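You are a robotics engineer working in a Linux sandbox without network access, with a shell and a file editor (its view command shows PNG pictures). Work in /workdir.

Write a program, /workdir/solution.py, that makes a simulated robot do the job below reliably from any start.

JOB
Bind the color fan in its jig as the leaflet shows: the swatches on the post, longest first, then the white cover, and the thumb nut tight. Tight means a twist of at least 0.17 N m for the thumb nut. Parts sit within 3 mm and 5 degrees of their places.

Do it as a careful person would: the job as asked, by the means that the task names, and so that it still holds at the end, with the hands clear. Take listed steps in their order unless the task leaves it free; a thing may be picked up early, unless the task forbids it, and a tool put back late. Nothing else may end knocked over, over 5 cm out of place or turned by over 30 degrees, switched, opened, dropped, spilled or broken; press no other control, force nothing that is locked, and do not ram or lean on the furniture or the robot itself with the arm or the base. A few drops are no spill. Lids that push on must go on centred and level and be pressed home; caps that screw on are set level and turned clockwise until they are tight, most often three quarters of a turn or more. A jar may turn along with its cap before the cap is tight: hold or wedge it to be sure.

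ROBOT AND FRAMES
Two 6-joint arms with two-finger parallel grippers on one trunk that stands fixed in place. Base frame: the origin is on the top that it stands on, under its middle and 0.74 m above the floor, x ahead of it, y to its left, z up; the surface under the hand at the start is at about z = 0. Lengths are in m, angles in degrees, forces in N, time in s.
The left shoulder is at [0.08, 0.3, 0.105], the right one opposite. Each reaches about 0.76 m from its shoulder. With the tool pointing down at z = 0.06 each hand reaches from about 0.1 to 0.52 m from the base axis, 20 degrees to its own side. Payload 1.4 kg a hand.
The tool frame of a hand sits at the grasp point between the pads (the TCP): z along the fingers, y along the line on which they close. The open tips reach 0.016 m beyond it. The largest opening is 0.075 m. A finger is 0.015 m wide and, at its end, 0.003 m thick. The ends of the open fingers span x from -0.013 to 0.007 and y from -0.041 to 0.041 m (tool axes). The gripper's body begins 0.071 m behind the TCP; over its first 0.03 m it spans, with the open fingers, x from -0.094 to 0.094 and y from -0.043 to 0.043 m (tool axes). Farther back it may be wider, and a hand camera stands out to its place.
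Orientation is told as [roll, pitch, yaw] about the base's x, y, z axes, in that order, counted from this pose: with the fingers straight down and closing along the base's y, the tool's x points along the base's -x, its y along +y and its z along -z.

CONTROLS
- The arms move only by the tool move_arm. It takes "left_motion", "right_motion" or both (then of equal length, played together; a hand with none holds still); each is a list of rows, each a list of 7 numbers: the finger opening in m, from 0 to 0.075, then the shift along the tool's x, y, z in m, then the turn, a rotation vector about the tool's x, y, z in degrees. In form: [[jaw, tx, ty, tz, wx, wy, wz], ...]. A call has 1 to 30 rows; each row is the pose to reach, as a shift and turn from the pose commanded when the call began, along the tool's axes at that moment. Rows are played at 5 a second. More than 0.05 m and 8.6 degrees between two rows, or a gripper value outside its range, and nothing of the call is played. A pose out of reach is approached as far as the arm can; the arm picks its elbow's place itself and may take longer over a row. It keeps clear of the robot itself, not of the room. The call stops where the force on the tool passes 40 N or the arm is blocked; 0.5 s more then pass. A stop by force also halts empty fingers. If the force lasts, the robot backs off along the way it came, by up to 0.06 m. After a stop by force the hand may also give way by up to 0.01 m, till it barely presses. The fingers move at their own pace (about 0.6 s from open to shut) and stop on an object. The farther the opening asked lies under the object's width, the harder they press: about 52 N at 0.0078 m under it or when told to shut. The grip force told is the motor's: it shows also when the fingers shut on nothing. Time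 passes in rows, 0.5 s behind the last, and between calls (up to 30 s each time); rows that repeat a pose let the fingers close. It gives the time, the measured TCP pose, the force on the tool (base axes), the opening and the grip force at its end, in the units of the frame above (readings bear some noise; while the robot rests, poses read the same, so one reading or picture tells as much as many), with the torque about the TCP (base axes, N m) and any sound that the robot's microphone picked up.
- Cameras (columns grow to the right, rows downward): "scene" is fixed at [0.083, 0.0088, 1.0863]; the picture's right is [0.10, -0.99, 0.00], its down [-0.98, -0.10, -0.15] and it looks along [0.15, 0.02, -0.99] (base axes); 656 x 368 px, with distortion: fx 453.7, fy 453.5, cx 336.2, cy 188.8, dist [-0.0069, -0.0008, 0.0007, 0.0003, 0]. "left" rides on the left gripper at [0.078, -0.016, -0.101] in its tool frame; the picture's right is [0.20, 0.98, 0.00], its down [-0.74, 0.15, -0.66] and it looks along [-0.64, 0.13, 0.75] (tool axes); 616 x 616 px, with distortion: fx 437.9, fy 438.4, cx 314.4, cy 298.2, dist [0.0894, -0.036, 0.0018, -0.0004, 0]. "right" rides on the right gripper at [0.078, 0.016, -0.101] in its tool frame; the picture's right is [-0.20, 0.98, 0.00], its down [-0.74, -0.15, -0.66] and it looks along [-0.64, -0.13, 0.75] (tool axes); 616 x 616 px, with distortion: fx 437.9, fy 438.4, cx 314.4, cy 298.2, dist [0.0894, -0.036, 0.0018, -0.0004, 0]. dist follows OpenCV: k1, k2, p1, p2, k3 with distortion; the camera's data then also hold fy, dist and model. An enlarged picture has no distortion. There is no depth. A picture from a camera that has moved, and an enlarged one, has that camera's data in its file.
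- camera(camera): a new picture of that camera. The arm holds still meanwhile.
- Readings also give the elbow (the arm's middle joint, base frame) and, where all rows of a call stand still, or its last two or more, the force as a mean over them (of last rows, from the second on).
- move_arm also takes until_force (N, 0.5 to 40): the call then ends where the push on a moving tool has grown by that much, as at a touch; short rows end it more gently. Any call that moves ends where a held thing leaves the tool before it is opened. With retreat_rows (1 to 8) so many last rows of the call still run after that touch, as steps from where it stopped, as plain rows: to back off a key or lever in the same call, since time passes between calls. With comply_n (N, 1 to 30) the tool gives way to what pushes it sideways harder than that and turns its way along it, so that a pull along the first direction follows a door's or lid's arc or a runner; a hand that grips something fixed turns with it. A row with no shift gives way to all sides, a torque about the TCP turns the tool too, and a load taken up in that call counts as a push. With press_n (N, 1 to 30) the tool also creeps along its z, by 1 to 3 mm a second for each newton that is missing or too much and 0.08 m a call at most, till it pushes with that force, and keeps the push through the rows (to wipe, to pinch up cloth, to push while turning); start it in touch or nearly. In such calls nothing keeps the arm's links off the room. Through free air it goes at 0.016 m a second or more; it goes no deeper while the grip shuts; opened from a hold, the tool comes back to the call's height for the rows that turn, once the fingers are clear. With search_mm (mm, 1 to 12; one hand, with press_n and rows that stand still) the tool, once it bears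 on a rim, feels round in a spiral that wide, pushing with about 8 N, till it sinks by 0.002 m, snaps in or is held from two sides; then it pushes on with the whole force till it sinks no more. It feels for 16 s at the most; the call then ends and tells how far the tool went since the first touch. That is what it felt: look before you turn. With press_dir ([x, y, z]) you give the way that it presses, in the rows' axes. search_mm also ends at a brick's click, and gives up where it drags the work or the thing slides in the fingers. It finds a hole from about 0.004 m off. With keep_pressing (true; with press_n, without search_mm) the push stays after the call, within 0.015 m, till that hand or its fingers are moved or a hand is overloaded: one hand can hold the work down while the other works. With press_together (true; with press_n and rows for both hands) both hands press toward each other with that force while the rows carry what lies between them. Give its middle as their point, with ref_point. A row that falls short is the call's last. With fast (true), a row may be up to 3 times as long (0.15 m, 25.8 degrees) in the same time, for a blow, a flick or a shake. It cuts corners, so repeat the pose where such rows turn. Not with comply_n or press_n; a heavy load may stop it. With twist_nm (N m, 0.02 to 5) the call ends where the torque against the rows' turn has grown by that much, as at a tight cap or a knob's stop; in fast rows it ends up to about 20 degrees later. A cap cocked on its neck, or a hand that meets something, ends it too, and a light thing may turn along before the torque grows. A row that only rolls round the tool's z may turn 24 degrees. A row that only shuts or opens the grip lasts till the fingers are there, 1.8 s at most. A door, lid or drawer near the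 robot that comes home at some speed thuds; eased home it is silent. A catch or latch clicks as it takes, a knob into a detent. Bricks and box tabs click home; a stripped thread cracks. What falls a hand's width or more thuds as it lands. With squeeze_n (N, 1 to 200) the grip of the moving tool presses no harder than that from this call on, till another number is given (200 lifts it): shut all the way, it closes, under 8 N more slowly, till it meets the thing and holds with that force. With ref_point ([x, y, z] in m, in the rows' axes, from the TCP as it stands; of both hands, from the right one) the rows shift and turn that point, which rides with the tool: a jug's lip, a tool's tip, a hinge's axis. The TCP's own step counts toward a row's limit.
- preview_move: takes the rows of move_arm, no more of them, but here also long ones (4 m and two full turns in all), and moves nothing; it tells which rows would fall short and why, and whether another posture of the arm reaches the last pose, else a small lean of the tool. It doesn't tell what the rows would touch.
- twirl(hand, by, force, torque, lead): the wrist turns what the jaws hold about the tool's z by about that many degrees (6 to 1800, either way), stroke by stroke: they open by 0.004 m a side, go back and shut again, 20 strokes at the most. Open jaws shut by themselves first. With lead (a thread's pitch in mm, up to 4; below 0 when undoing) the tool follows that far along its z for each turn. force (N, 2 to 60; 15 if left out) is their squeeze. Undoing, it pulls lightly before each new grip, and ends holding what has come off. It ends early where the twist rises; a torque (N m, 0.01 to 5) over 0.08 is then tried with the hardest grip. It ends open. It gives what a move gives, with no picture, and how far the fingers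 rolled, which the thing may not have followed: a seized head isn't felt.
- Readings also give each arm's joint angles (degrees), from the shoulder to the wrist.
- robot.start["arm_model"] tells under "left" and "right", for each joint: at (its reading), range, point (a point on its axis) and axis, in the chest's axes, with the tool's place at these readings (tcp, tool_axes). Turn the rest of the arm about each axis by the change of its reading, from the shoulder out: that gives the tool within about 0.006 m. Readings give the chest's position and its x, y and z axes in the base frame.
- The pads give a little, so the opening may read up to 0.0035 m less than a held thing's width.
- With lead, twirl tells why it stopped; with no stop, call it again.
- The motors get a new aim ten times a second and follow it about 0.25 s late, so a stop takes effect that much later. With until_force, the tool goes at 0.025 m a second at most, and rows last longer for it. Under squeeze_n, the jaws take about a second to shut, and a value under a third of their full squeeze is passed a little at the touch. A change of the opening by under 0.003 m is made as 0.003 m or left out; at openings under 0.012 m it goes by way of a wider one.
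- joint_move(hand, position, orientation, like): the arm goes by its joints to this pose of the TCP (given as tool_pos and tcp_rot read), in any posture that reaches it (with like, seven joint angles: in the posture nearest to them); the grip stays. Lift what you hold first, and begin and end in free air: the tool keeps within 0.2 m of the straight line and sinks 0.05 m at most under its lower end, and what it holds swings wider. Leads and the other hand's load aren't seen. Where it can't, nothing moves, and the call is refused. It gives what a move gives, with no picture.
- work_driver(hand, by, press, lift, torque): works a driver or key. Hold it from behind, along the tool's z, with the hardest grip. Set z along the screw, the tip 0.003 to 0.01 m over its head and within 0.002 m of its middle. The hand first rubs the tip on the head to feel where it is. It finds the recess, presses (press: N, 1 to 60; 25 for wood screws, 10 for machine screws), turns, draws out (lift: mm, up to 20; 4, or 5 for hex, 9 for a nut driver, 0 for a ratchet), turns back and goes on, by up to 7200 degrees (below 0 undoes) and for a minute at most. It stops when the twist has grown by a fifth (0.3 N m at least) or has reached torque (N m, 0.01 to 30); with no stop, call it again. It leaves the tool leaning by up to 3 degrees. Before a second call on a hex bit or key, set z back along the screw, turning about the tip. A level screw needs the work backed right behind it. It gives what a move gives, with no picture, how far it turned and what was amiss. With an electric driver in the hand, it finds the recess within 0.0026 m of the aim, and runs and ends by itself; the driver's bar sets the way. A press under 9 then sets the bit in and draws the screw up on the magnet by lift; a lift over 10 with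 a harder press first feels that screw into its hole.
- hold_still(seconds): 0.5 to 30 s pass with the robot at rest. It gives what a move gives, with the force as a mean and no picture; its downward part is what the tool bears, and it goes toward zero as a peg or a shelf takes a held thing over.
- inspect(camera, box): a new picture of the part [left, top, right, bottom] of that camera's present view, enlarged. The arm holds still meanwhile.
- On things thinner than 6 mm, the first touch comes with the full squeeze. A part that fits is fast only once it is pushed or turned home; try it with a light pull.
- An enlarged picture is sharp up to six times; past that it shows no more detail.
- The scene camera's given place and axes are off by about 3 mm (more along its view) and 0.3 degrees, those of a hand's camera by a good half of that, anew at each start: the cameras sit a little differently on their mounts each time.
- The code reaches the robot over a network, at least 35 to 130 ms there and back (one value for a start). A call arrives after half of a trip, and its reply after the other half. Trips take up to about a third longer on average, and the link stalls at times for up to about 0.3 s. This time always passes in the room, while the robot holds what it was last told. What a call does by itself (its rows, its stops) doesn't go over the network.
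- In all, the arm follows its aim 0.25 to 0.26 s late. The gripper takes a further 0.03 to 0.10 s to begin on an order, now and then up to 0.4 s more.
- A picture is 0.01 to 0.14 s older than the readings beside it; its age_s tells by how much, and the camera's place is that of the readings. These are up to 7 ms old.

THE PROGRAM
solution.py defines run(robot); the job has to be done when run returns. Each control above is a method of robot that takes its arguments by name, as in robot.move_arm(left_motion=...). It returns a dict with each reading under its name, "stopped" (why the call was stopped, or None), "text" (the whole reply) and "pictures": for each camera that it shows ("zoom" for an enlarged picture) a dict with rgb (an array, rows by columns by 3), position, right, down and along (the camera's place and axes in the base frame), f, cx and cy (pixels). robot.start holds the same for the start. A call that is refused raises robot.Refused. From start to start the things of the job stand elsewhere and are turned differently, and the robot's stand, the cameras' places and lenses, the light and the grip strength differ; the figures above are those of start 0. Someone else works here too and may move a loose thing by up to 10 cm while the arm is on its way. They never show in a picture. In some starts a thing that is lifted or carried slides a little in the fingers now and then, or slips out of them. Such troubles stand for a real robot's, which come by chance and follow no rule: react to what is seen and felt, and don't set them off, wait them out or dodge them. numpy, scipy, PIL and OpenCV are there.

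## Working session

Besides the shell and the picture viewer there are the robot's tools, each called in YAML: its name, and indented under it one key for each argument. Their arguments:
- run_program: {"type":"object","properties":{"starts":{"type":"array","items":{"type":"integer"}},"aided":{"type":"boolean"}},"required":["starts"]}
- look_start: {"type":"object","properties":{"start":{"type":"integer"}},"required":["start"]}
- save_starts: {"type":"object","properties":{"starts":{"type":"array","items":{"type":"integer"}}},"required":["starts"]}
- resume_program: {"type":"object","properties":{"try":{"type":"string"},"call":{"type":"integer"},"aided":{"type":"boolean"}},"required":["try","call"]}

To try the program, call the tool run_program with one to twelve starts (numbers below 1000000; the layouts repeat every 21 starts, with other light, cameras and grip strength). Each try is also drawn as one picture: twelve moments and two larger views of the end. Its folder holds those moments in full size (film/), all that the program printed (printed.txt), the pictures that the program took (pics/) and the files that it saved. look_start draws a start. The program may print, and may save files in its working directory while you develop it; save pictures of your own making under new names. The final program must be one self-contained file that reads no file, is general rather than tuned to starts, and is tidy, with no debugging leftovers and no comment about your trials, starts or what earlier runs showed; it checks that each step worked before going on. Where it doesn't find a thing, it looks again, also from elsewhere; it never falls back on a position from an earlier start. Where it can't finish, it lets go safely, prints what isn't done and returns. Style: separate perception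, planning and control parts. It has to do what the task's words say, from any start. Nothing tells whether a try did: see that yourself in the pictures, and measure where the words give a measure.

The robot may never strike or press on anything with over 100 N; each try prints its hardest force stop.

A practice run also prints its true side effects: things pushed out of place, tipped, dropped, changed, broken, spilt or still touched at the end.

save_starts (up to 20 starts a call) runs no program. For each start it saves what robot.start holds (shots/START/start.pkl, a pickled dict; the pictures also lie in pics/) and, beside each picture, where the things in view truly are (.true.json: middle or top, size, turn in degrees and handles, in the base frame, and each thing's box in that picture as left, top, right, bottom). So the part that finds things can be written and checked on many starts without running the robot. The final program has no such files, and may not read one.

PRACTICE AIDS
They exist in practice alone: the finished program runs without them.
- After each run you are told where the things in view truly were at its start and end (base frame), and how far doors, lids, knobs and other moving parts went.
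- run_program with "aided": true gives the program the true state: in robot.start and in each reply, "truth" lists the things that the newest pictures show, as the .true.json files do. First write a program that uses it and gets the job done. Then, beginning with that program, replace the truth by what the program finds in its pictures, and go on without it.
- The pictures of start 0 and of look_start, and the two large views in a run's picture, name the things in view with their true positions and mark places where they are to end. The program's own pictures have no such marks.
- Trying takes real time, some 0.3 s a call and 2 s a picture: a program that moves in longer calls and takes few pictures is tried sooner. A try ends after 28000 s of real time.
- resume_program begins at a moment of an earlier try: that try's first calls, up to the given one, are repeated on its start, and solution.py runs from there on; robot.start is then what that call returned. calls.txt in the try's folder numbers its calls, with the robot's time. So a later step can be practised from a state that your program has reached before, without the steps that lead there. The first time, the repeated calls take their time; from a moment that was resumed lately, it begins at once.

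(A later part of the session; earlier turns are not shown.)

```bash
cd /workdir; ls; ls dev; cat dev/build.sh; cat dev/p1_common.py dev/p1b_shapes.py
```

```text
__pycache__
dev
m.png
m0.png
m1.png
m2.png
o.txt
pics
runs
shots
solution.py
start0
tab.py
tab.txt
build.sh
cal1.pkl
dbg.py
e1.py
e2.py
e3.py
e4.py
kin.py
mont.py
p1_common.py
p1b_shapes.py
p2_fit.py
p3_outline.py
p4_arm.py
p6_hand.py
reach.py
rect.py
x1.py
x2.py
x3.py
x4.py
x5.py
x6.py
x7.py
x8.py
xbase.py
y1.py
y2.py
y3.py
y4.py
y5.py
y6.py
y7.py
y8.py
#!/bin/bash
# usage: build.sh part1 part2 ...   (names in dev/ without .py)
cd /workdir; : > solution.py
for f in "$@"; do cat dev/$f.py >> solution.py; done
python -m py_compile solution.py && echo built $(wc -l < solution.py)
"""Bind a color fan: swatches and cover onto the post of the jig, then the thumb nut.

The file has four parts: geometry, perception, planning and control.
Lengths are in metres; angles are in degrees where nothing else is said.
Poses are 4 x 4 matrices; a_in_b is the pose of a in the frame of b.
"""
import itertools
from collections import namedtuple

import cv2
import numpy as np
from scipy.spatial.transform import Rotation

# --------------------------------------------------------------------------------------
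# Geometry
# --------------------------------------------------------------------------------------

X, Y, Z = np.eye(3)
FINGERS_DOWN = np.diag([-1.0, 1.0, -1.0, 1.0])


def frame(rotation=np.eye(3), position=(0, 0, 0)):
    pose = np.eye(4)
    pose[:3, :3], pose[:3, 3] = rotation, position
    return pose


def shift(x=0.0, y=0.0, z=0.0):
    return frame(position=(x, y, z))


def turn(axis, degrees):
    return frame(Rotation.from_rotvec(np.asarray(axis) * np.radians(degrees)).as_matrix())


def flat(position, yaw):
    """A level pose."""
    return shift(*position) @ turn(Z, yaw)


def inverse(pose):
    return frame(pose[:3, :3].T, -pose[:3, :3].T @ pose[:3, 3])


def carry(pose, points):
    return np.asarray(points) @ pose[:3, :3].T + pose[:3, 3]


def from_step(step):
    """The pose given by a shift and a rotation vector in radians."""
    return frame(Rotation.from_rotvec(step[3:]).as_matrix(), step[:3])


def to_step(pose):
    return np.r_[pose[:3, 3], Rotation.from_matrix(pose[:3, :3]).as_rotvec()]


def gap_between(a, b):
    """Distance and angle between two poses."""
    step = to_step(inverse(a) @ b)
    return np.linalg.norm(step[:3]), np.degrees(np.linalg.norm(step[3:]))


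def blend(a, b, share):
    return a @ from_step(to_step(inverse(a) @ b) * share)


def yaw_of(pose):
    return np.degrees(np.arctan2(pose[1, 0], pose[0, 0]))


def lean_of(pose):
    """Angle between the pose's z and the vertical."""
    return np.degrees(np.arccos(np.clip(pose[2, 2], -1, 1)))


def wrap(degrees):
    return (degrees + 180) % 360 - 180


def unit(vectors):
    return vectors / np.maximum(np.linalg.norm(vectors, axis=-1, keepdims=True), 1e-12)


def box_corners(xs, ys, zs):
    return np.array(list(itertools.product(xs, ys, zs)), float)


def circle(radius, count=24):
    angles = np.linspace(0, 2 * np.pi, count, endpoint=False)
    return radius * np.c_[np.cos(angles), np.sin(angles), np.zeros(count)]


def spread(position, tilt, yaw):
    """Covariance of a pose: position in metres (one number or three), angles in degrees."""
    return np.diag(np.r_[np.ones(3) * position, np.radians([tilt, tilt, yaw])] ** 2)


# --------------------------------------------------------------------------------------
# Geometry: the shapes of the things and of the hand
# --------------------------------------------------------------------------------------

# A part is a rounded prism. Its frame sits on its underside, on the axis of its hole, with x
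# toward its label; `back` is the way from the hole to the nearer end, `seat` its place's height.
Part = namedtuple("Part", "name colour length back width height corner seat")
SWATCHES = [Part(name, name.split()[0], length, 0.017, 0.034, 0.004, 0.006, 0.014 + 0.004 * i)
            for i, (name, length) in enumerate([
                ("red swatch", 0.170), ("orange swatch", 0.156), ("yellow swatch", 0.142),
                ("green swatch", 0.128), ("blue swatch", 0.114), ("white cover", 0.100)])]
NUT = Part("thumb nut", "brass", 0.025, 0.0125, 0.025, 0.015, 0.0125, 0.038)
PARTS = SWATCHES + [NUT]
HOLE_RADIUS = 0.0033

# The jig's frame sits on the table under the post, with x toward the labels.
PLATE_X, PLATE_Y, PLATE_TOP, PLATE_BEVEL = (-0.040, 0.190), 0.045, 0.010, 0.0012
POCKET_X, POCKET_Y, POCKET_TOP = (-0.01755, 0.1676), 0.01755, 0.0134
SCREWS = [np.array([x, y, 0.0107]) for x in (-0.030, 0.180) for y in (-0.035, 0.035)]
PINS = [np.array([0.072, y, 0.0]) for y in (-0.0215, 0.0215)]
PIN_RADIUS, PIN_TOP = 0.004, 0.043
POST_RADIUS, POST_TOP = 0.003, 0.046

# The rails of a drying rest cross under a swatch, this far to either side of its middle.
RAIL_OFFSET, RAIL_WIDTH, RAIL_TOP = 0.030, 0.010, 0.012

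# The leaflet's frame sits at the middle of its foot, with x toward its back.
LEAFLET_WIDTH, LEAFLET_TOP, LEAFLET_DEPTH = 0.42, (0.138, 0.265), 0.195

# Cross-sections of a finger in the tool's frame: z, the two ends in x, the thickness.
FINGER = np.array([(0.016, -0.0055, 0.0055, 0.003), (-0.010, -0.027, 0.007, 0.007),
                   (-0.035, -0.050, 0.009, 0.017), (-0.050, -0.075, 0.010, 0.026),
                   (-0.062, -0.085, 0.010, 0.028)])
TIP = FINGER[0, 0]
WIDE_OPEN = 0.075


def rim_of(part, pitch=0.002):
    """Points round a part's underside, and the outward directions there."""
    x0, x1 = part.corner - part.back, part.length - part.back - part.corner
    y = part.width / 2 - part.corner
    centres = np.array([(x1, y, 0), (x0, y, 0), (x0, -y, 0), (x1, -y, 0)])
    count = max(2, int(np.pi / 2 * part.corner / pitch * 1.5))
    arcs = np.roll(circle(1.0, 8 * count), -1, 0)[::2].reshape(4, count, 3)
    points, outward = [], []
    for start, end, arc, side in zip(centres, np.roll(centres, -1, 0), arcs, (Y, -X, -Y, X)):
        count = int(np.linalg.norm(end - start) / pitch + 0.5)
        line = start + (np.arange(count)[:, None] + 0.5) / max(count, 1) * (end - start)
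        points += [start + part.corner * arc, line + part.corner * side]
        outward += [arc, np.tile(side, (count, 1))]
    return np.vstack(points), np.vstack(outward)


def body_of(part):
    rim = rim_of(part, 0.006)[0]
    return np.vstack([rim, rim + part.height * Z])


def upright(centre, radius, bottom, top):
    return np.vstack([circle(radius, 8) + centre + z * Z for z in (bottom, top)])


def leaflet_body():
    section = [(0, 0), LEAFLET_TOP, (LEAFLET_DEPTH, 0)]
    return np.array([(x, side * LEAFLET_WIDTH / 2, z) for x, z in section for side in (-1, 1)])


def gripper_bodies(gap):
    """Convex bodies, in the tool's frame, that cover the fingers and their slide."""
    bodies = [box_corners((-0.090, 0.008), np.linspace(-0.045, 0.045, 5), (-0.066, -0.080))]
    for side in (-1, 1):
        rings = [box_corners((x0, x1), side * (gap / 2 + np.array([0, thick])), (z,))
                 for z, x0, x1, thick in FINGER]
        bodies += [np.vstack(pair) for pair in zip(rings, rings[1:])]
    return bodies
```

```bash
cd /workdir; cat dev/p2_fit.py dev/p3_outline.py
```

```text
# --------------------------------------------------------------------------------------
# Perception: pictures and the fitting of outlines
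# --------------------------------------------------------------------------------------

class Picture:
    """A picture with its camera; `hidden` marks the pixels that the robot itself covers."""

    def __init__(self, data):
        self.rgb = np.ascontiguousarray(data["rgb"], np.float32)
        axes = np.array([data["right"], data["down"], data["along"]]).T
        self.pose = frame(Rotation.from_matrix(axes).as_matrix(), data["position"])
        self.focal = np.array([data["f"], data.get("fy", data["f"])])
        self.centre = np.array([data["cx"], data["cy"]])
        self.dist = data.get("dist")
        self.hidden = np.zeros(self.rgb.shape[:2], np.uint8)

    def pixels(self, points):
        """Where points, given in the camera's frame, appear."""
        xy = points[..., :2] / np.maximum(points[..., 2:], 1e-3)
        if self.dist is not None:
            k1, k2, p1, p2, k3 = self.dist
            x, y = xy[..., 0], xy[..., 1]
            r2 = np.minimum(x * x + y * y, 1.5)
            gain = 1 + r2 * (k1 + r2 * (k2 + r2 * k3))
            xy = np.stack([x * gain + 2 * p1 * x * y + p2 * (r2 + 2 * x * x),
                           y * gain + p1 * (r2 + 2 * y * y) + 2 * p2 * x * y], -1)
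        return np.clip(xy * self.focal + self.centre, -2e4, 2e4)

    def colours(self, pixels):
        grid = pixels.reshape(len(pixels), -1, 2).astype(np.float32)
        found = cv2.remap(self.rgb, grid, None, cv2.INTER_LINEAR, borderMode=cv2.BORDER_REPLICATE)
        return found.reshape(pixels.shape[:-1] + (3,))

    def shows(self, pixels, hidden=None):
        hidden = self.hidden if hidden is None else hidden
        u, v = np.moveaxis(np.rint(pixels).astype(int), -1, 0)
        height, width = hidden.shape
        inside = (u >= 1) & (v >= 1) & (u < width - 1) & (v < height - 1)
        return inside & (hidden[np.clip(v, 0, height - 1), np.clip(u, 0, width - 1)] == 0)

    def table_colour(self):
        """The middle one of the picture's greyish colours."""
        colours = self.rgb[::4, ::4][self.hidden[::4, ::4] == 0]
        high, low = colours.max(1), colours.min(1)
        grey = colours[(high > 50) & (low > 0.66 * high)]
        return np.median(grey, 0) if len(grey) > 100 else np.full(3, 128.0)

    def hide(self, bodies, margin):
        """Mark convex bodies, given in the map's frame, as hidden."""
        self.hidden = self.covered_by([carry(inverse(self.pose), b) for b in bodies], margin)

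    def covered_by(self, bodies, margin=0.0):
        """`hidden` with convex bodies added, each given by points in the camera's frame."""
        mask = self.hidden.copy()
        for body in bodies:
            body = body[body[:, 2] > 0.01]
            if len(body) < 3:
                continue
            hull = cv2.convexHull(np.rint(self.pixels(body)).astype(np.int32))
            cv2.fillConvexPoly(mask, hull, 1)
            width = int(2 * margin * self.focal[0] / body[:, 2].mean())
            if width:
                cv2.polylines(mask, [hull], True, 1, min(width, 200))
        return mask


# Points on edges, with the edge's direction and the way from the inside to the outside.
# `measure` turns colours into a number that falls by about one across such an edge.
Edges = namedtuple("Edges", "name points along outward measure")
Fit = namedtuple("Fit", "pose covariance found expected")


def ring_edges(name, centre, radius, measure, inward=False, count=16):
    outward = circle(1.0, count)
    return Edges(name, centre + radius * outward, np.cross(Z, outward),
                 -outward if inward else outward, measure)


def line_edges(name, start, end, outward, measure, pitch=0.002):
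    start, end = np.array(start, float), np.array(end, float)
    count = max(2, int(np.linalg.norm(end - start) / pitch + 0.3))
    points = start + (np.arange(count)[:, None] + 0.5) / count * (end - start)
    return Edges(name, points, np.tile(unit(end - start), (count, 1)),
                 np.tile(outward, (count, 1)), measure)


def some_edges(edges, keep):
    return edges._replace(points=edges.points[keep], along=edges.along[keep],
                          outward=edges.outward[keep])


def trace_edges(picture, pose, edges, reach, hidden):
    """Search across each edge point, `reach` metres to either side, for the edge in the picture.

    Returns the points in view, the edge's pixels, its normals and which were found.
    """
    points = carry(pose, edges.points)
    pixels = picture.pixels(points)
    along = unit(picture.pixels(carry(pose, edges.points + 1e-4 * edges.along)) - pixels)
    normal = along[:, ::-1] * [1, -1]
    outward = picture.pixels(carry(pose, edges.points + 1e-4 * edges.outward)) - pixels
    normal *= np.where(np.sum(normal * outward, 1) < 0, -1, 1)[:, None]
    seen = (points[:, 2] > 0.02) & picture.shows(pixels + 4 * normal, hidden) \
        & picture.shows(pixels - 4 * normal, hidden)
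    if not seen.any():
        return None
    pixels, along, normal = pixels[seen], along[seen], normal[seen]
    width = np.clip(reach * picture.focal[0] / points[seen, 2], 1.5, 60)[:, None]
    steps = np.arange(-np.ceil(width.max()) - 4, np.ceil(width.max()) + 4.1, 0.5)
    across = pixels[:, None] + steps[:, None] * normal[:, None]
    colours = np.mean([picture.colours(across + k * along[:, None]) for k in (-1.5, 0, 1.5)], 0)
    offsets = np.arange(-3, 3.1, 0.5)
    kernel = -offsets * np.exp(-0.5 * (offsets / 1.2) ** 2)
    kernel /= kernel[kernel > 0].sum()
    fall = cv2.filter2D(edges.measure(colours).astype(np.float32), -1, kernel[None],
                        borderType=cv2.BORDER_REPLICATE)
    peak = np.zeros(fall.shape, bool)
    peak[:, 1:-1] = (fall[:, 1:-1] >= fall[:, :-2]) & (fall[:, 1:-1] > fall[:, 2:])
    usable = peak & (np.abs(steps) <= width) & picture.shows(across, hidden)
    rating = np.where(usable, fall * np.exp(-0.5 * (steps / width) ** 2), 0)
    best = np.clip(rating.argmax(1), 1, len(steps) - 2)
    rows = np.arange(len(best))
    before, top, after = (fall[rows, best + k] for k in (-1, 0, 1))
    fine = 0.25 * (before - after) / np.minimum(before - 2 * top + after, -1e-6)
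    where = steps[best] + np.clip(fine, -0.5, 0.5)
    found = (rating[rows, best] > 0) & (top > 0.15)
    return edges.points[seen], pixels + where[:, None] * normal, normal, found


def fit_outline(picture, outline, prior, covariance, reaches, bodies=(), hidden=None, start=None):
    """The pose of a thing in the camera's frame that lays its edges on those in the picture.

    `outline(eye, reach)` gives the edges as seen from the point `eye` of the thing's frame;
    `bodies` are convex bodies in that frame which hide some of them.
    """
    pose = prior if start is None else start
    belief = np.linalg.inv(covariance)
    result = Fit(pose, covariance, {}, {})
    for reach in reaches:
        mask = picture.covered_by([carry(pose, body) for body in bodies], 0.0007)
        if hidden is not None:
            mask |= hidden
        traced = [(edges.name, trace_edges(picture, pose, edges, reach, mask))
                  for edges in outline(inverse(pose)[:3, 3], reach) if len(edges.points)]
        traced = [(name, trace) for name, trace in traced if trace is not None]
        if not traced:
            break
        names = np.concatenate([[name] * len(trace[0]) for name, trace in traced])
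        points, pixels, normal, found = (np.concatenate(c) for c in zip(*[t for _, t in traced]))
        per_metre = picture.focal[0] / carry(pose, points)[:, 2]

        def misses(guess):
            return np.sum((picture.pixels(carry(guess, points)) - pixels) * normal, 1)

        for share in (1.0, 0.6, 0.4, 0.3, 0.25):
            miss = misses(pose)
            slopes = np.array([misses(pose @ from_step(s * 1e-5)) - miss
                               for s in np.eye(6)]).T / 1e-5
            scale = np.maximum(share * reach * per_metre, 0.7)
            weight = found / (1 + (miss / scale) ** 2) ** 2 / np.maximum(0.5 * scale, 1.0) ** 2
            knowledge = belief + slopes.T @ (slopes * weight[:, None])
            pull = belief @ to_step(inverse(prior) @ pose) + slopes.T @ (weight * miss)
            pose = pose @ from_step(-np.linalg.solve(knowledge, pull))
        good = found & (np.abs(misses(pose)) < np.maximum(0.0004 * per_metre, 1.0))
        kinds = sorted(set(names))
        result = Fit(pose, np.linalg.inv(knowledge),
                     {kind: int(good[names == kind].sum()) for kind in kinds},
                     {kind: int((names == kind).sum()) for kind in kinds})
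    return result


def agreement(fit, *kinds):
    """The share of the expected edge points that were found where the fit puts them."""
    kinds = kinds or fit.expected
    return sum(fit.found.get(k, 0) for k in kinds) / max(1, sum(fit.expected.get(k, 0) for k in kinds))


# --------------------------------------------------------------------------------------
# Perception: colours and outlines of the things
# --------------------------------------------------------------------------------------

# Hue, its tolerance and the range of saturation, with the table's colour counted as grey.
TINTS = {"red": (0, 11, 0.42, 1.1), "orange": (20, 8, 0.60, 1.1), "yellow": (45, 9, 0.50, 1.1),
         "green": (129, 35, 0.25, 1.1), "blue": (227, 30, 0.35, 1.1),
         "brass": (39, 10, 0.50, 1.1), "wood": (30, 11, 0.27, 0.62)}


def ramp(values, middle, width):
    return np.clip(0.5 + (values - middle) / width, 0, 1)


def hsv_of(colours):
    rows = np.ascontiguousarray(colours, np.float32).reshape(-1, 1, 3)
    return np.moveaxis(cv2.cvtColor(rows, cv2.COLOR_RGB2HSV).reshape(colours.shape), -1, 0)


def evidence(name, colours):
    """From 0 to 1, how well colours (relative to the table's) suit a named one."""
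    hue, saturation, value = hsv_of(colours)
    if name == "white":  # brighter than the table, and less green
        rosy = np.minimum(colours[..., 0], colours[..., 2]) / np.maximum(colours[..., 1], 0.01) - 1
        return ramp(value + 3 * np.clip(rosy, -0.02, 0.04), 1.2, 0.16) * ramp(-saturation, -0.22, 0.1)
    if name == "black":
        return ramp(-value, -0.65, 0.2) * ramp(-saturation, -0.35, 0.1)
    middle, tolerance, least, most = TINTS[name]
    return ramp(-np.abs(wrap(hue - middle)), -tolerance, 0.5 * tolerance) * ramp(value, 0.2, 0.1) \
        * ramp(saturation, least, 0.12) * ramp(-saturation, -most, 0.12)


def woodiness(colours):
    return (colours[..., 0] - colours[..., 2]) / 100


def darkness(colours):
    return -2 * np.log(colours.mean(-1) + 5)


def contrast(colours):
    """The measure that best parts the two sides of the edge near the middle of each row."""
    middle = colours.shape[1] // 2
    change = colours[:, middle - 9:middle - 3].mean(1) - colours[:, middle + 4:middle + 10].mean(1)
    size = np.linalg.norm(change, axis=1, keepdims=True)
    return np.einsum("ijk,ik->ij", colours, unit(change) / np.maximum(size, 35.0))


def fingertip_outline(gap):
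    """The edges of the two fingertips that the hand's own camera sees, in the tool's frame."""
    edges = []
    for side in (-1, 1):
        for out, *ends in [(1, (0.0055, 0.0032, 0.014), (0.0062, 0.0048, 0.002)),
                           (-1, (0.004, 0, TIP), (-0.004, 0, TIP)),
                           (-1, (-0.0066, 0, 0.0145), (-0.0195, 0, 0.0))]:
            start, end = (np.array(ends) + gap / 2 * Y) * [1, side, 1]
            edges.append(line_edges("finger", start, end, out * side * Y, darkness, 0.0012))
    return lambda eye, reach: edges


def jig_outline(eye, reach):
    """The edges of the jig's wood: round the plate, round the pocket and round the screws."""
    def sides(xs, y):
        return [(np.array([xs[0], -y, 0]), np.array([xs[0], y, 0]), -X),
                (np.array([xs[1], -y, 0]), np.array([xs[1], y, 0]), X),
                (np.array([xs[0], y, 0]), np.array([xs[1], y, 0]), Y),
                (np.array([xs[0], -y, 0]), np.array([xs[1], -y, 0]), -Y)]

    edges = []
    for start, end, out in sides(PLATE_X, PLATE_Y):
        height = PLATE_BEVEL if (eye - start) @ out > 0 else PLATE_TOP - PLATE_BEVEL
        ray = unit(np.array([(eye - start) @ out, eye[2] - height]))
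        offset = height * Z + PLATE_BEVEL * ((ray[1] - 1) * out - ray[0] * Z)
        edges.append(line_edges("end" if out[0] else "side", start + offset, end + offset, out,
                                woodiness, 0.002 if out[0] else 0.003))
    for start, end, out in sides(POCKET_X, POCKET_Y):
        edges.append(line_edges("pocket", start + POCKET_TOP * Z, end + POCKET_TOP * Z, -out,
                                woodiness, 0.002 if out[0] else 0.004))
    if reach < 0.004:
        edges += [ring_edges("end", at, 0.004, woodiness, inward=True) for at in SCREWS]
    return edges


def jig_bodies():
    return [upright(0 * Z, POST_RADIUS, 0.014, POST_TOP)] \
        + [upright(pin, PIN_RADIUS, POCKET_TOP, PIN_TOP) for pin in PINS]


def part_outline(part, table):
    """A part's silhouette, found by its colour; from close by also its top face and its hole."""
    def tint(colours):
        if part.colour == "white":
            return 3 * np.log(colours.min(-1) + 10)
        return evidence(part.colour, colours / table)

    points, outward = rim_of(part)
    along = np.cross(Z, outward)
    ends = np.abs(outward[:, 0]) > 0.5
    top = points + part.height * Z

    def outline(eye, reach):
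        facing = np.sum(unit(eye - points) * outward, 1)
        fine = reach < 0.0015
        rim = Edges("side", np.where(facing[:, None] > 0, points, top), along, outward,
                    contrast if fine else tint)
        edges = [some_edges(rim, ~ends), some_edges(rim, ends)._replace(name="end")]
        if fine:
            brink = Edges("brink", top, along, outward, contrast)
            edges += [some_edges(brink, facing * part.height > 0.002),
                      ring_edges("hole", part.height * Z, HOLE_RADIUS, contrast, True, 24)]
        return edges
    return outline


def face_share(picture, part, pose, table):
    """The share of a part's top face that has the part's colour, of what is in view."""
    points, outward = rim_of(part)
    inner = carry(pose, points - 0.004 * outward + part.height * Z)
    pixels = picture.pixels(inner)
    seen = picture.shows(pixels) & (inner[:, 2] > 0.02)
    if seen.sum() < 8:
        return 0.0
    colours = picture.colours(pixels[seen]) / table
    if part.colour == "white":
        _, saturation, value = hsv_of(colours)
        return np.mean((saturation < 0.25) & (value > 0.9))
    return evidence(part.colour, colours).mean()


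# --------------------------------------------------------------------------------------
# Perception: finding things from above
# --------------------------------------------------------------------------------------

class TopView:
    """Pictures laid onto a square of a level plane, in colours relative to the table's."""

    def __init__(self, pictures, tables, centre, reach, pitch):
        self.pitch, self.height = pitch, centre[2]
        self.corner = np.array(centre[:2]) - reach
        steps = np.arange(0, 2 * reach, pitch)
        grid = np.dstack([*np.meshgrid(steps, steps), 0 * np.add.outer(steps, steps)])
        grid += [*self.corner, self.height]
        self.colours = np.ones(grid.shape, np.float32)
        self.seen = np.zeros(grid.shape[:2], bool)
        for picture, table in zip(pictures, tables):
            points = carry(inverse(picture.pose), grid)
            pixels = picture.pixels(points)
            fresh = picture.shows(pixels) & (points[..., 2] > 0.02) & ~self.seen
            self.colours[fresh] = picture.colours(pixels)[fresh] / table
            self.seen |= fresh

    def cells(self, points):
        return (np.asarray(points)[..., :2] - self.corner) / self.pitch

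    def sample(self, layer, points):
        cells = self.cells(points).astype(np.float32).reshape(-1, points.shape[-2], 2)
        found = cv2.remap(layer.astype(np.float32), cells, None, cv2.INTER_LINEAR)
        return found.reshape(points.shape[:-1])

    def ignore(self, points):
        """Count the convex area round these points as not seen."""
        mask = np.ones(self.seen.shape, np.uint8)
        cv2.fillConvexPoly(mask, cv2.convexHull(np.rint(self.cells(points)).astype(np.int32)), 0)
        self.seen &= mask > 0

    def layer(self, name):
        """The evidence for a colour; white is told against the brightness round about."""
        colours = self.colours
        if name == "white":
            _, saturation, value = hsv_of(colours)
            grey = np.where(self.seen & (saturation < 0.2), value, 1.0)
            light = cv2.medianBlur(np.clip(100 * grey, 30, 255).astype(np.uint8),
                                   int(0.045 / self.pitch) * 2 + 1)
            colours = colours * (100 / light)[..., None]
        return evidence(name, colours) * self.seen

    def match(self, patches, yaws, within=None):
        """The best place for a pattern of (layer, (x0, x1, y0, y1), weight) rectangles."""
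        size = int(max(np.hypot(max(-x0, x1), max(-y0, y1)) for _, (x0, x1, y0, y1), _ in patches)
                   / self.pitch) + 2
        top, left, bottom, right = within or (0, 0, *self.seen.shape)
        x, y = np.meshgrid(*[np.arange(-size, size + 1) * self.pitch] * 2)
        layers = {id(layer): np.pad(layer.astype(np.float32), size)[top:bottom + 2 * size, left:right + 2 * size]
                  for layer, _, _ in patches}
        best = (-np.inf, None)
        for yaw in yaws:
            cos, sin = np.cos(np.radians(yaw)), np.sin(np.radians(yaw))
            u, v = cos * x + sin * y, cos * y - sin * x
            kernels = dict.fromkeys(layers, 0)
            for layer, (x0, x1, y0, y1), weight in patches:
                inside = ramp(np.minimum(u - x0, x1 - u), 0, self.pitch) \
                    * ramp(np.minimum(v - y0, y1 - v), 0, self.pitch)
                kernels[id(layer)] = kernels[id(layer)] + weight * inside * self.pitch ** 2
            score = sum(cv2.matchTemplate(layers[k], kernels[k].astype(np.float32), cv2.TM_CCORR)
                        for k in layers)
            row, column = np.unravel_index(score.argmax(), score.shape)
            if score[row, column] > best[0]:
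                place = self.corner + self.pitch * np.array([left + column, top + row])
                best = (float(score[row, column]), flat((*place, 0), yaw))
        return best

    def blobs(self, layer, area, margin):
        """Windows round the largest patches of a layer, each with the direction of its length."""
        solid = cv2.morphologyEx((layer > 0.5).astype(np.uint8), cv2.MORPH_OPEN, np.ones((3, 3)))
        _, labels, stats, _ = cv2.connectedComponentsWithStats(solid)
        margin = int(margin / self.pitch)
        for label in 1 + np.argsort(-stats[1:, 4])[:6]:
            left, top, width, height, count = stats[label]
            if count * self.pitch ** 2 > area:
                yield (max(top - margin, 0), max(left - margin, 0),
                       min(top + height + margin, len(layer)), min(left + width + margin, len(layer)))


def best_of(matches, least):
    score, pose = max(matches, key=lambda match: match[0], default=(-np.inf, None))
    return (score, pose) if score > least else (0.0, None)


def match_anywhere(view, patches, window):
    """Match a pattern that looks the same from both ends, first roughly and then finely."""
    yaw = yaw_of(view.match(patches, np.arange(0, 180, 9), window)[1])
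    return view.match(patches, yaw + np.arange(-6, 7, 1.0), window)


def find_part(view, part):
    """A score and the level pose of a part whose top lies about in the view's plane."""
    layer = view.layer(part.colour)
    fits = (2 * layer - 1) * view.seen
    x, y = part.length / 2, part.width / 2
    area = part.length * part.width
    if part is NUT:
        core, gap, band = 0.0095, 0.018, 0.026
        patches = [(fits, (-core, core, -core, core), 1 / (2 * core) ** 2),
                   (layer, (-band, band, -band, band), -0.5 / (band ** 2 - gap ** 2)),
                   (layer, (-gap, gap, -gap, gap), 0.5 / (band ** 2 - gap ** 2))]
        matches = [view.match(patches, [0], w) for w in view.blobs(layer, 0.25 * area, 0.01)]
    else:
        patches = [(fits, (-x, x, -y, y), 1 / area),
                   (layer, (-x - 0.012, x + 0.012, -y - 0.012, y + 0.012), -1 / area),
                   (layer, (-x - 0.002, x + 0.002, -y - 0.002, y + 0.002), 1 / area)]
        matches = [match_anywhere(view, patches, w) for w in view.blobs(layer, 0.15 * area, 0.04)]
    score, middle = best_of(matches, 0.3)
    if middle is None:
        return 0.0, None
    poses = [middle @ turn(Z, yaw) @ shift(part.back - x, 0, view.height - part.height)
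             for yaw in (0, 180)]
    return score, max(poses, key=lambda pose: hole_score(view, layer, pose))


def hole_score(view, layer, pose):
    """How much a spot near the pose's origin looks like a hole; 0.3 where it is not seen."""
    centres = carry(pose, box_corners(np.arange(-0.004, 0.0041, 0.001), (-0.002, 0, 0.002), (0,)))
    if view.sample(view.seen, centres).min() < 0.5:
        return 0.3
    shade = layer * ramp(hsv_of(view.colours)[2] / np.median(
        view.sample(hsv_of(view.colours)[2], centres[:, None] + circle(0.008))), 0.7, 0.4)
    ring = view.sample(shade, centres[:, None] + circle(0.007))
    core = view.sample(shade, centres[:, None] + circle(0.0015, 6))
    return (np.percentile(ring, 15, axis=1) - core.mean(1)).max()


def find_jig(view):
    """The jig's pose, from a view at the height of its pocket; None if it is not seen."""
    wood, black = view.layer("wood"), view.layer("black")
    fits = (2 * wood - 1) * view.seen
    x, y = np.ptp(PLATE_X) / 2, PLATE_Y
    pocket = np.array([-1, 1, 0, 0]) * np.ptp(POCKET_X) / 2 + np.array([0, 0, -1, 1]) * POCKET_Y
    area = 4 * x * y
    patches = [(fits, (-x, x, -y, y), 1 / area), (fits, pocket, -1 / area), (black, pocket, 1 / area),
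               (wood, (-x - 0.02, x + 0.02, -y - 0.02, y + 0.02), -1 / area),
               (wood, (-x - 0.006, x + 0.006, -y - 0.006, y + 0.006), 1 / area)]
    _, middle = best_of([match_anywhere(view, patches, w) for w in view.blobs(wood, 0.1 * area, 0.03)], 0.3)
    if middle is None:
        return None
    poses = [middle @ turn(Z, yaw) @ shift(-np.mean(PLATE_X)) for yaw in (0, 180)]
    return max(poses, key=lambda pose: post_score(view, pose))


def post_score(view, jig):
    """How much the back cover's black is broken round the place of the post."""
    points = carry(jig, box_corners(np.arange(-0.011, 0.021, 0.001), np.arange(-0.012, 0.0121, 0.001), (0,)))
    if view.sample(view.seen, points).mean() < 0.9:
        return 0.1
    value = view.sample(hsv_of(view.colours)[2], points)
    return np.ptp(np.percentile(value, [1, 99])) / np.median(value) - 0.2


def find_leaflet(view):
    """The leaflet's pose, from a view of the table; None if its foot is not seen."""
    white = evidence("white", view.colours) * view.seen
    paper = (2 * np.maximum(white, ramp(hsv_of(view.colours)[1], 0.3, 0.1) * 0.6) - 1) * view.seen
    half = LEAFLET_WIDTH / 2
    patches = [(paper, (0, 0.03, -half, half), 0.5 / (0.06 * half)),
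               (paper, (0.03, 0.15, -half, half), 0.5 / (0.24 * half)),
               (white, (-0.03, 0, -half, half), -0.5 / (0.06 * half)),
               (white, (0, 0.03, half, half + 0.03), -50), (white, (0, 0.03, -half - 0.03, -half), -50)]
    matches = [view.match(patches, [yaw]) for yaw in np.arange(-80, 81, 2.0)]
    facing = [(score, pose) for score, pose in matches if unit(pose[:3, 3]) @ pose[:3, 0] > 0.3]
    return best_of(facing, 0.3)[1]
```

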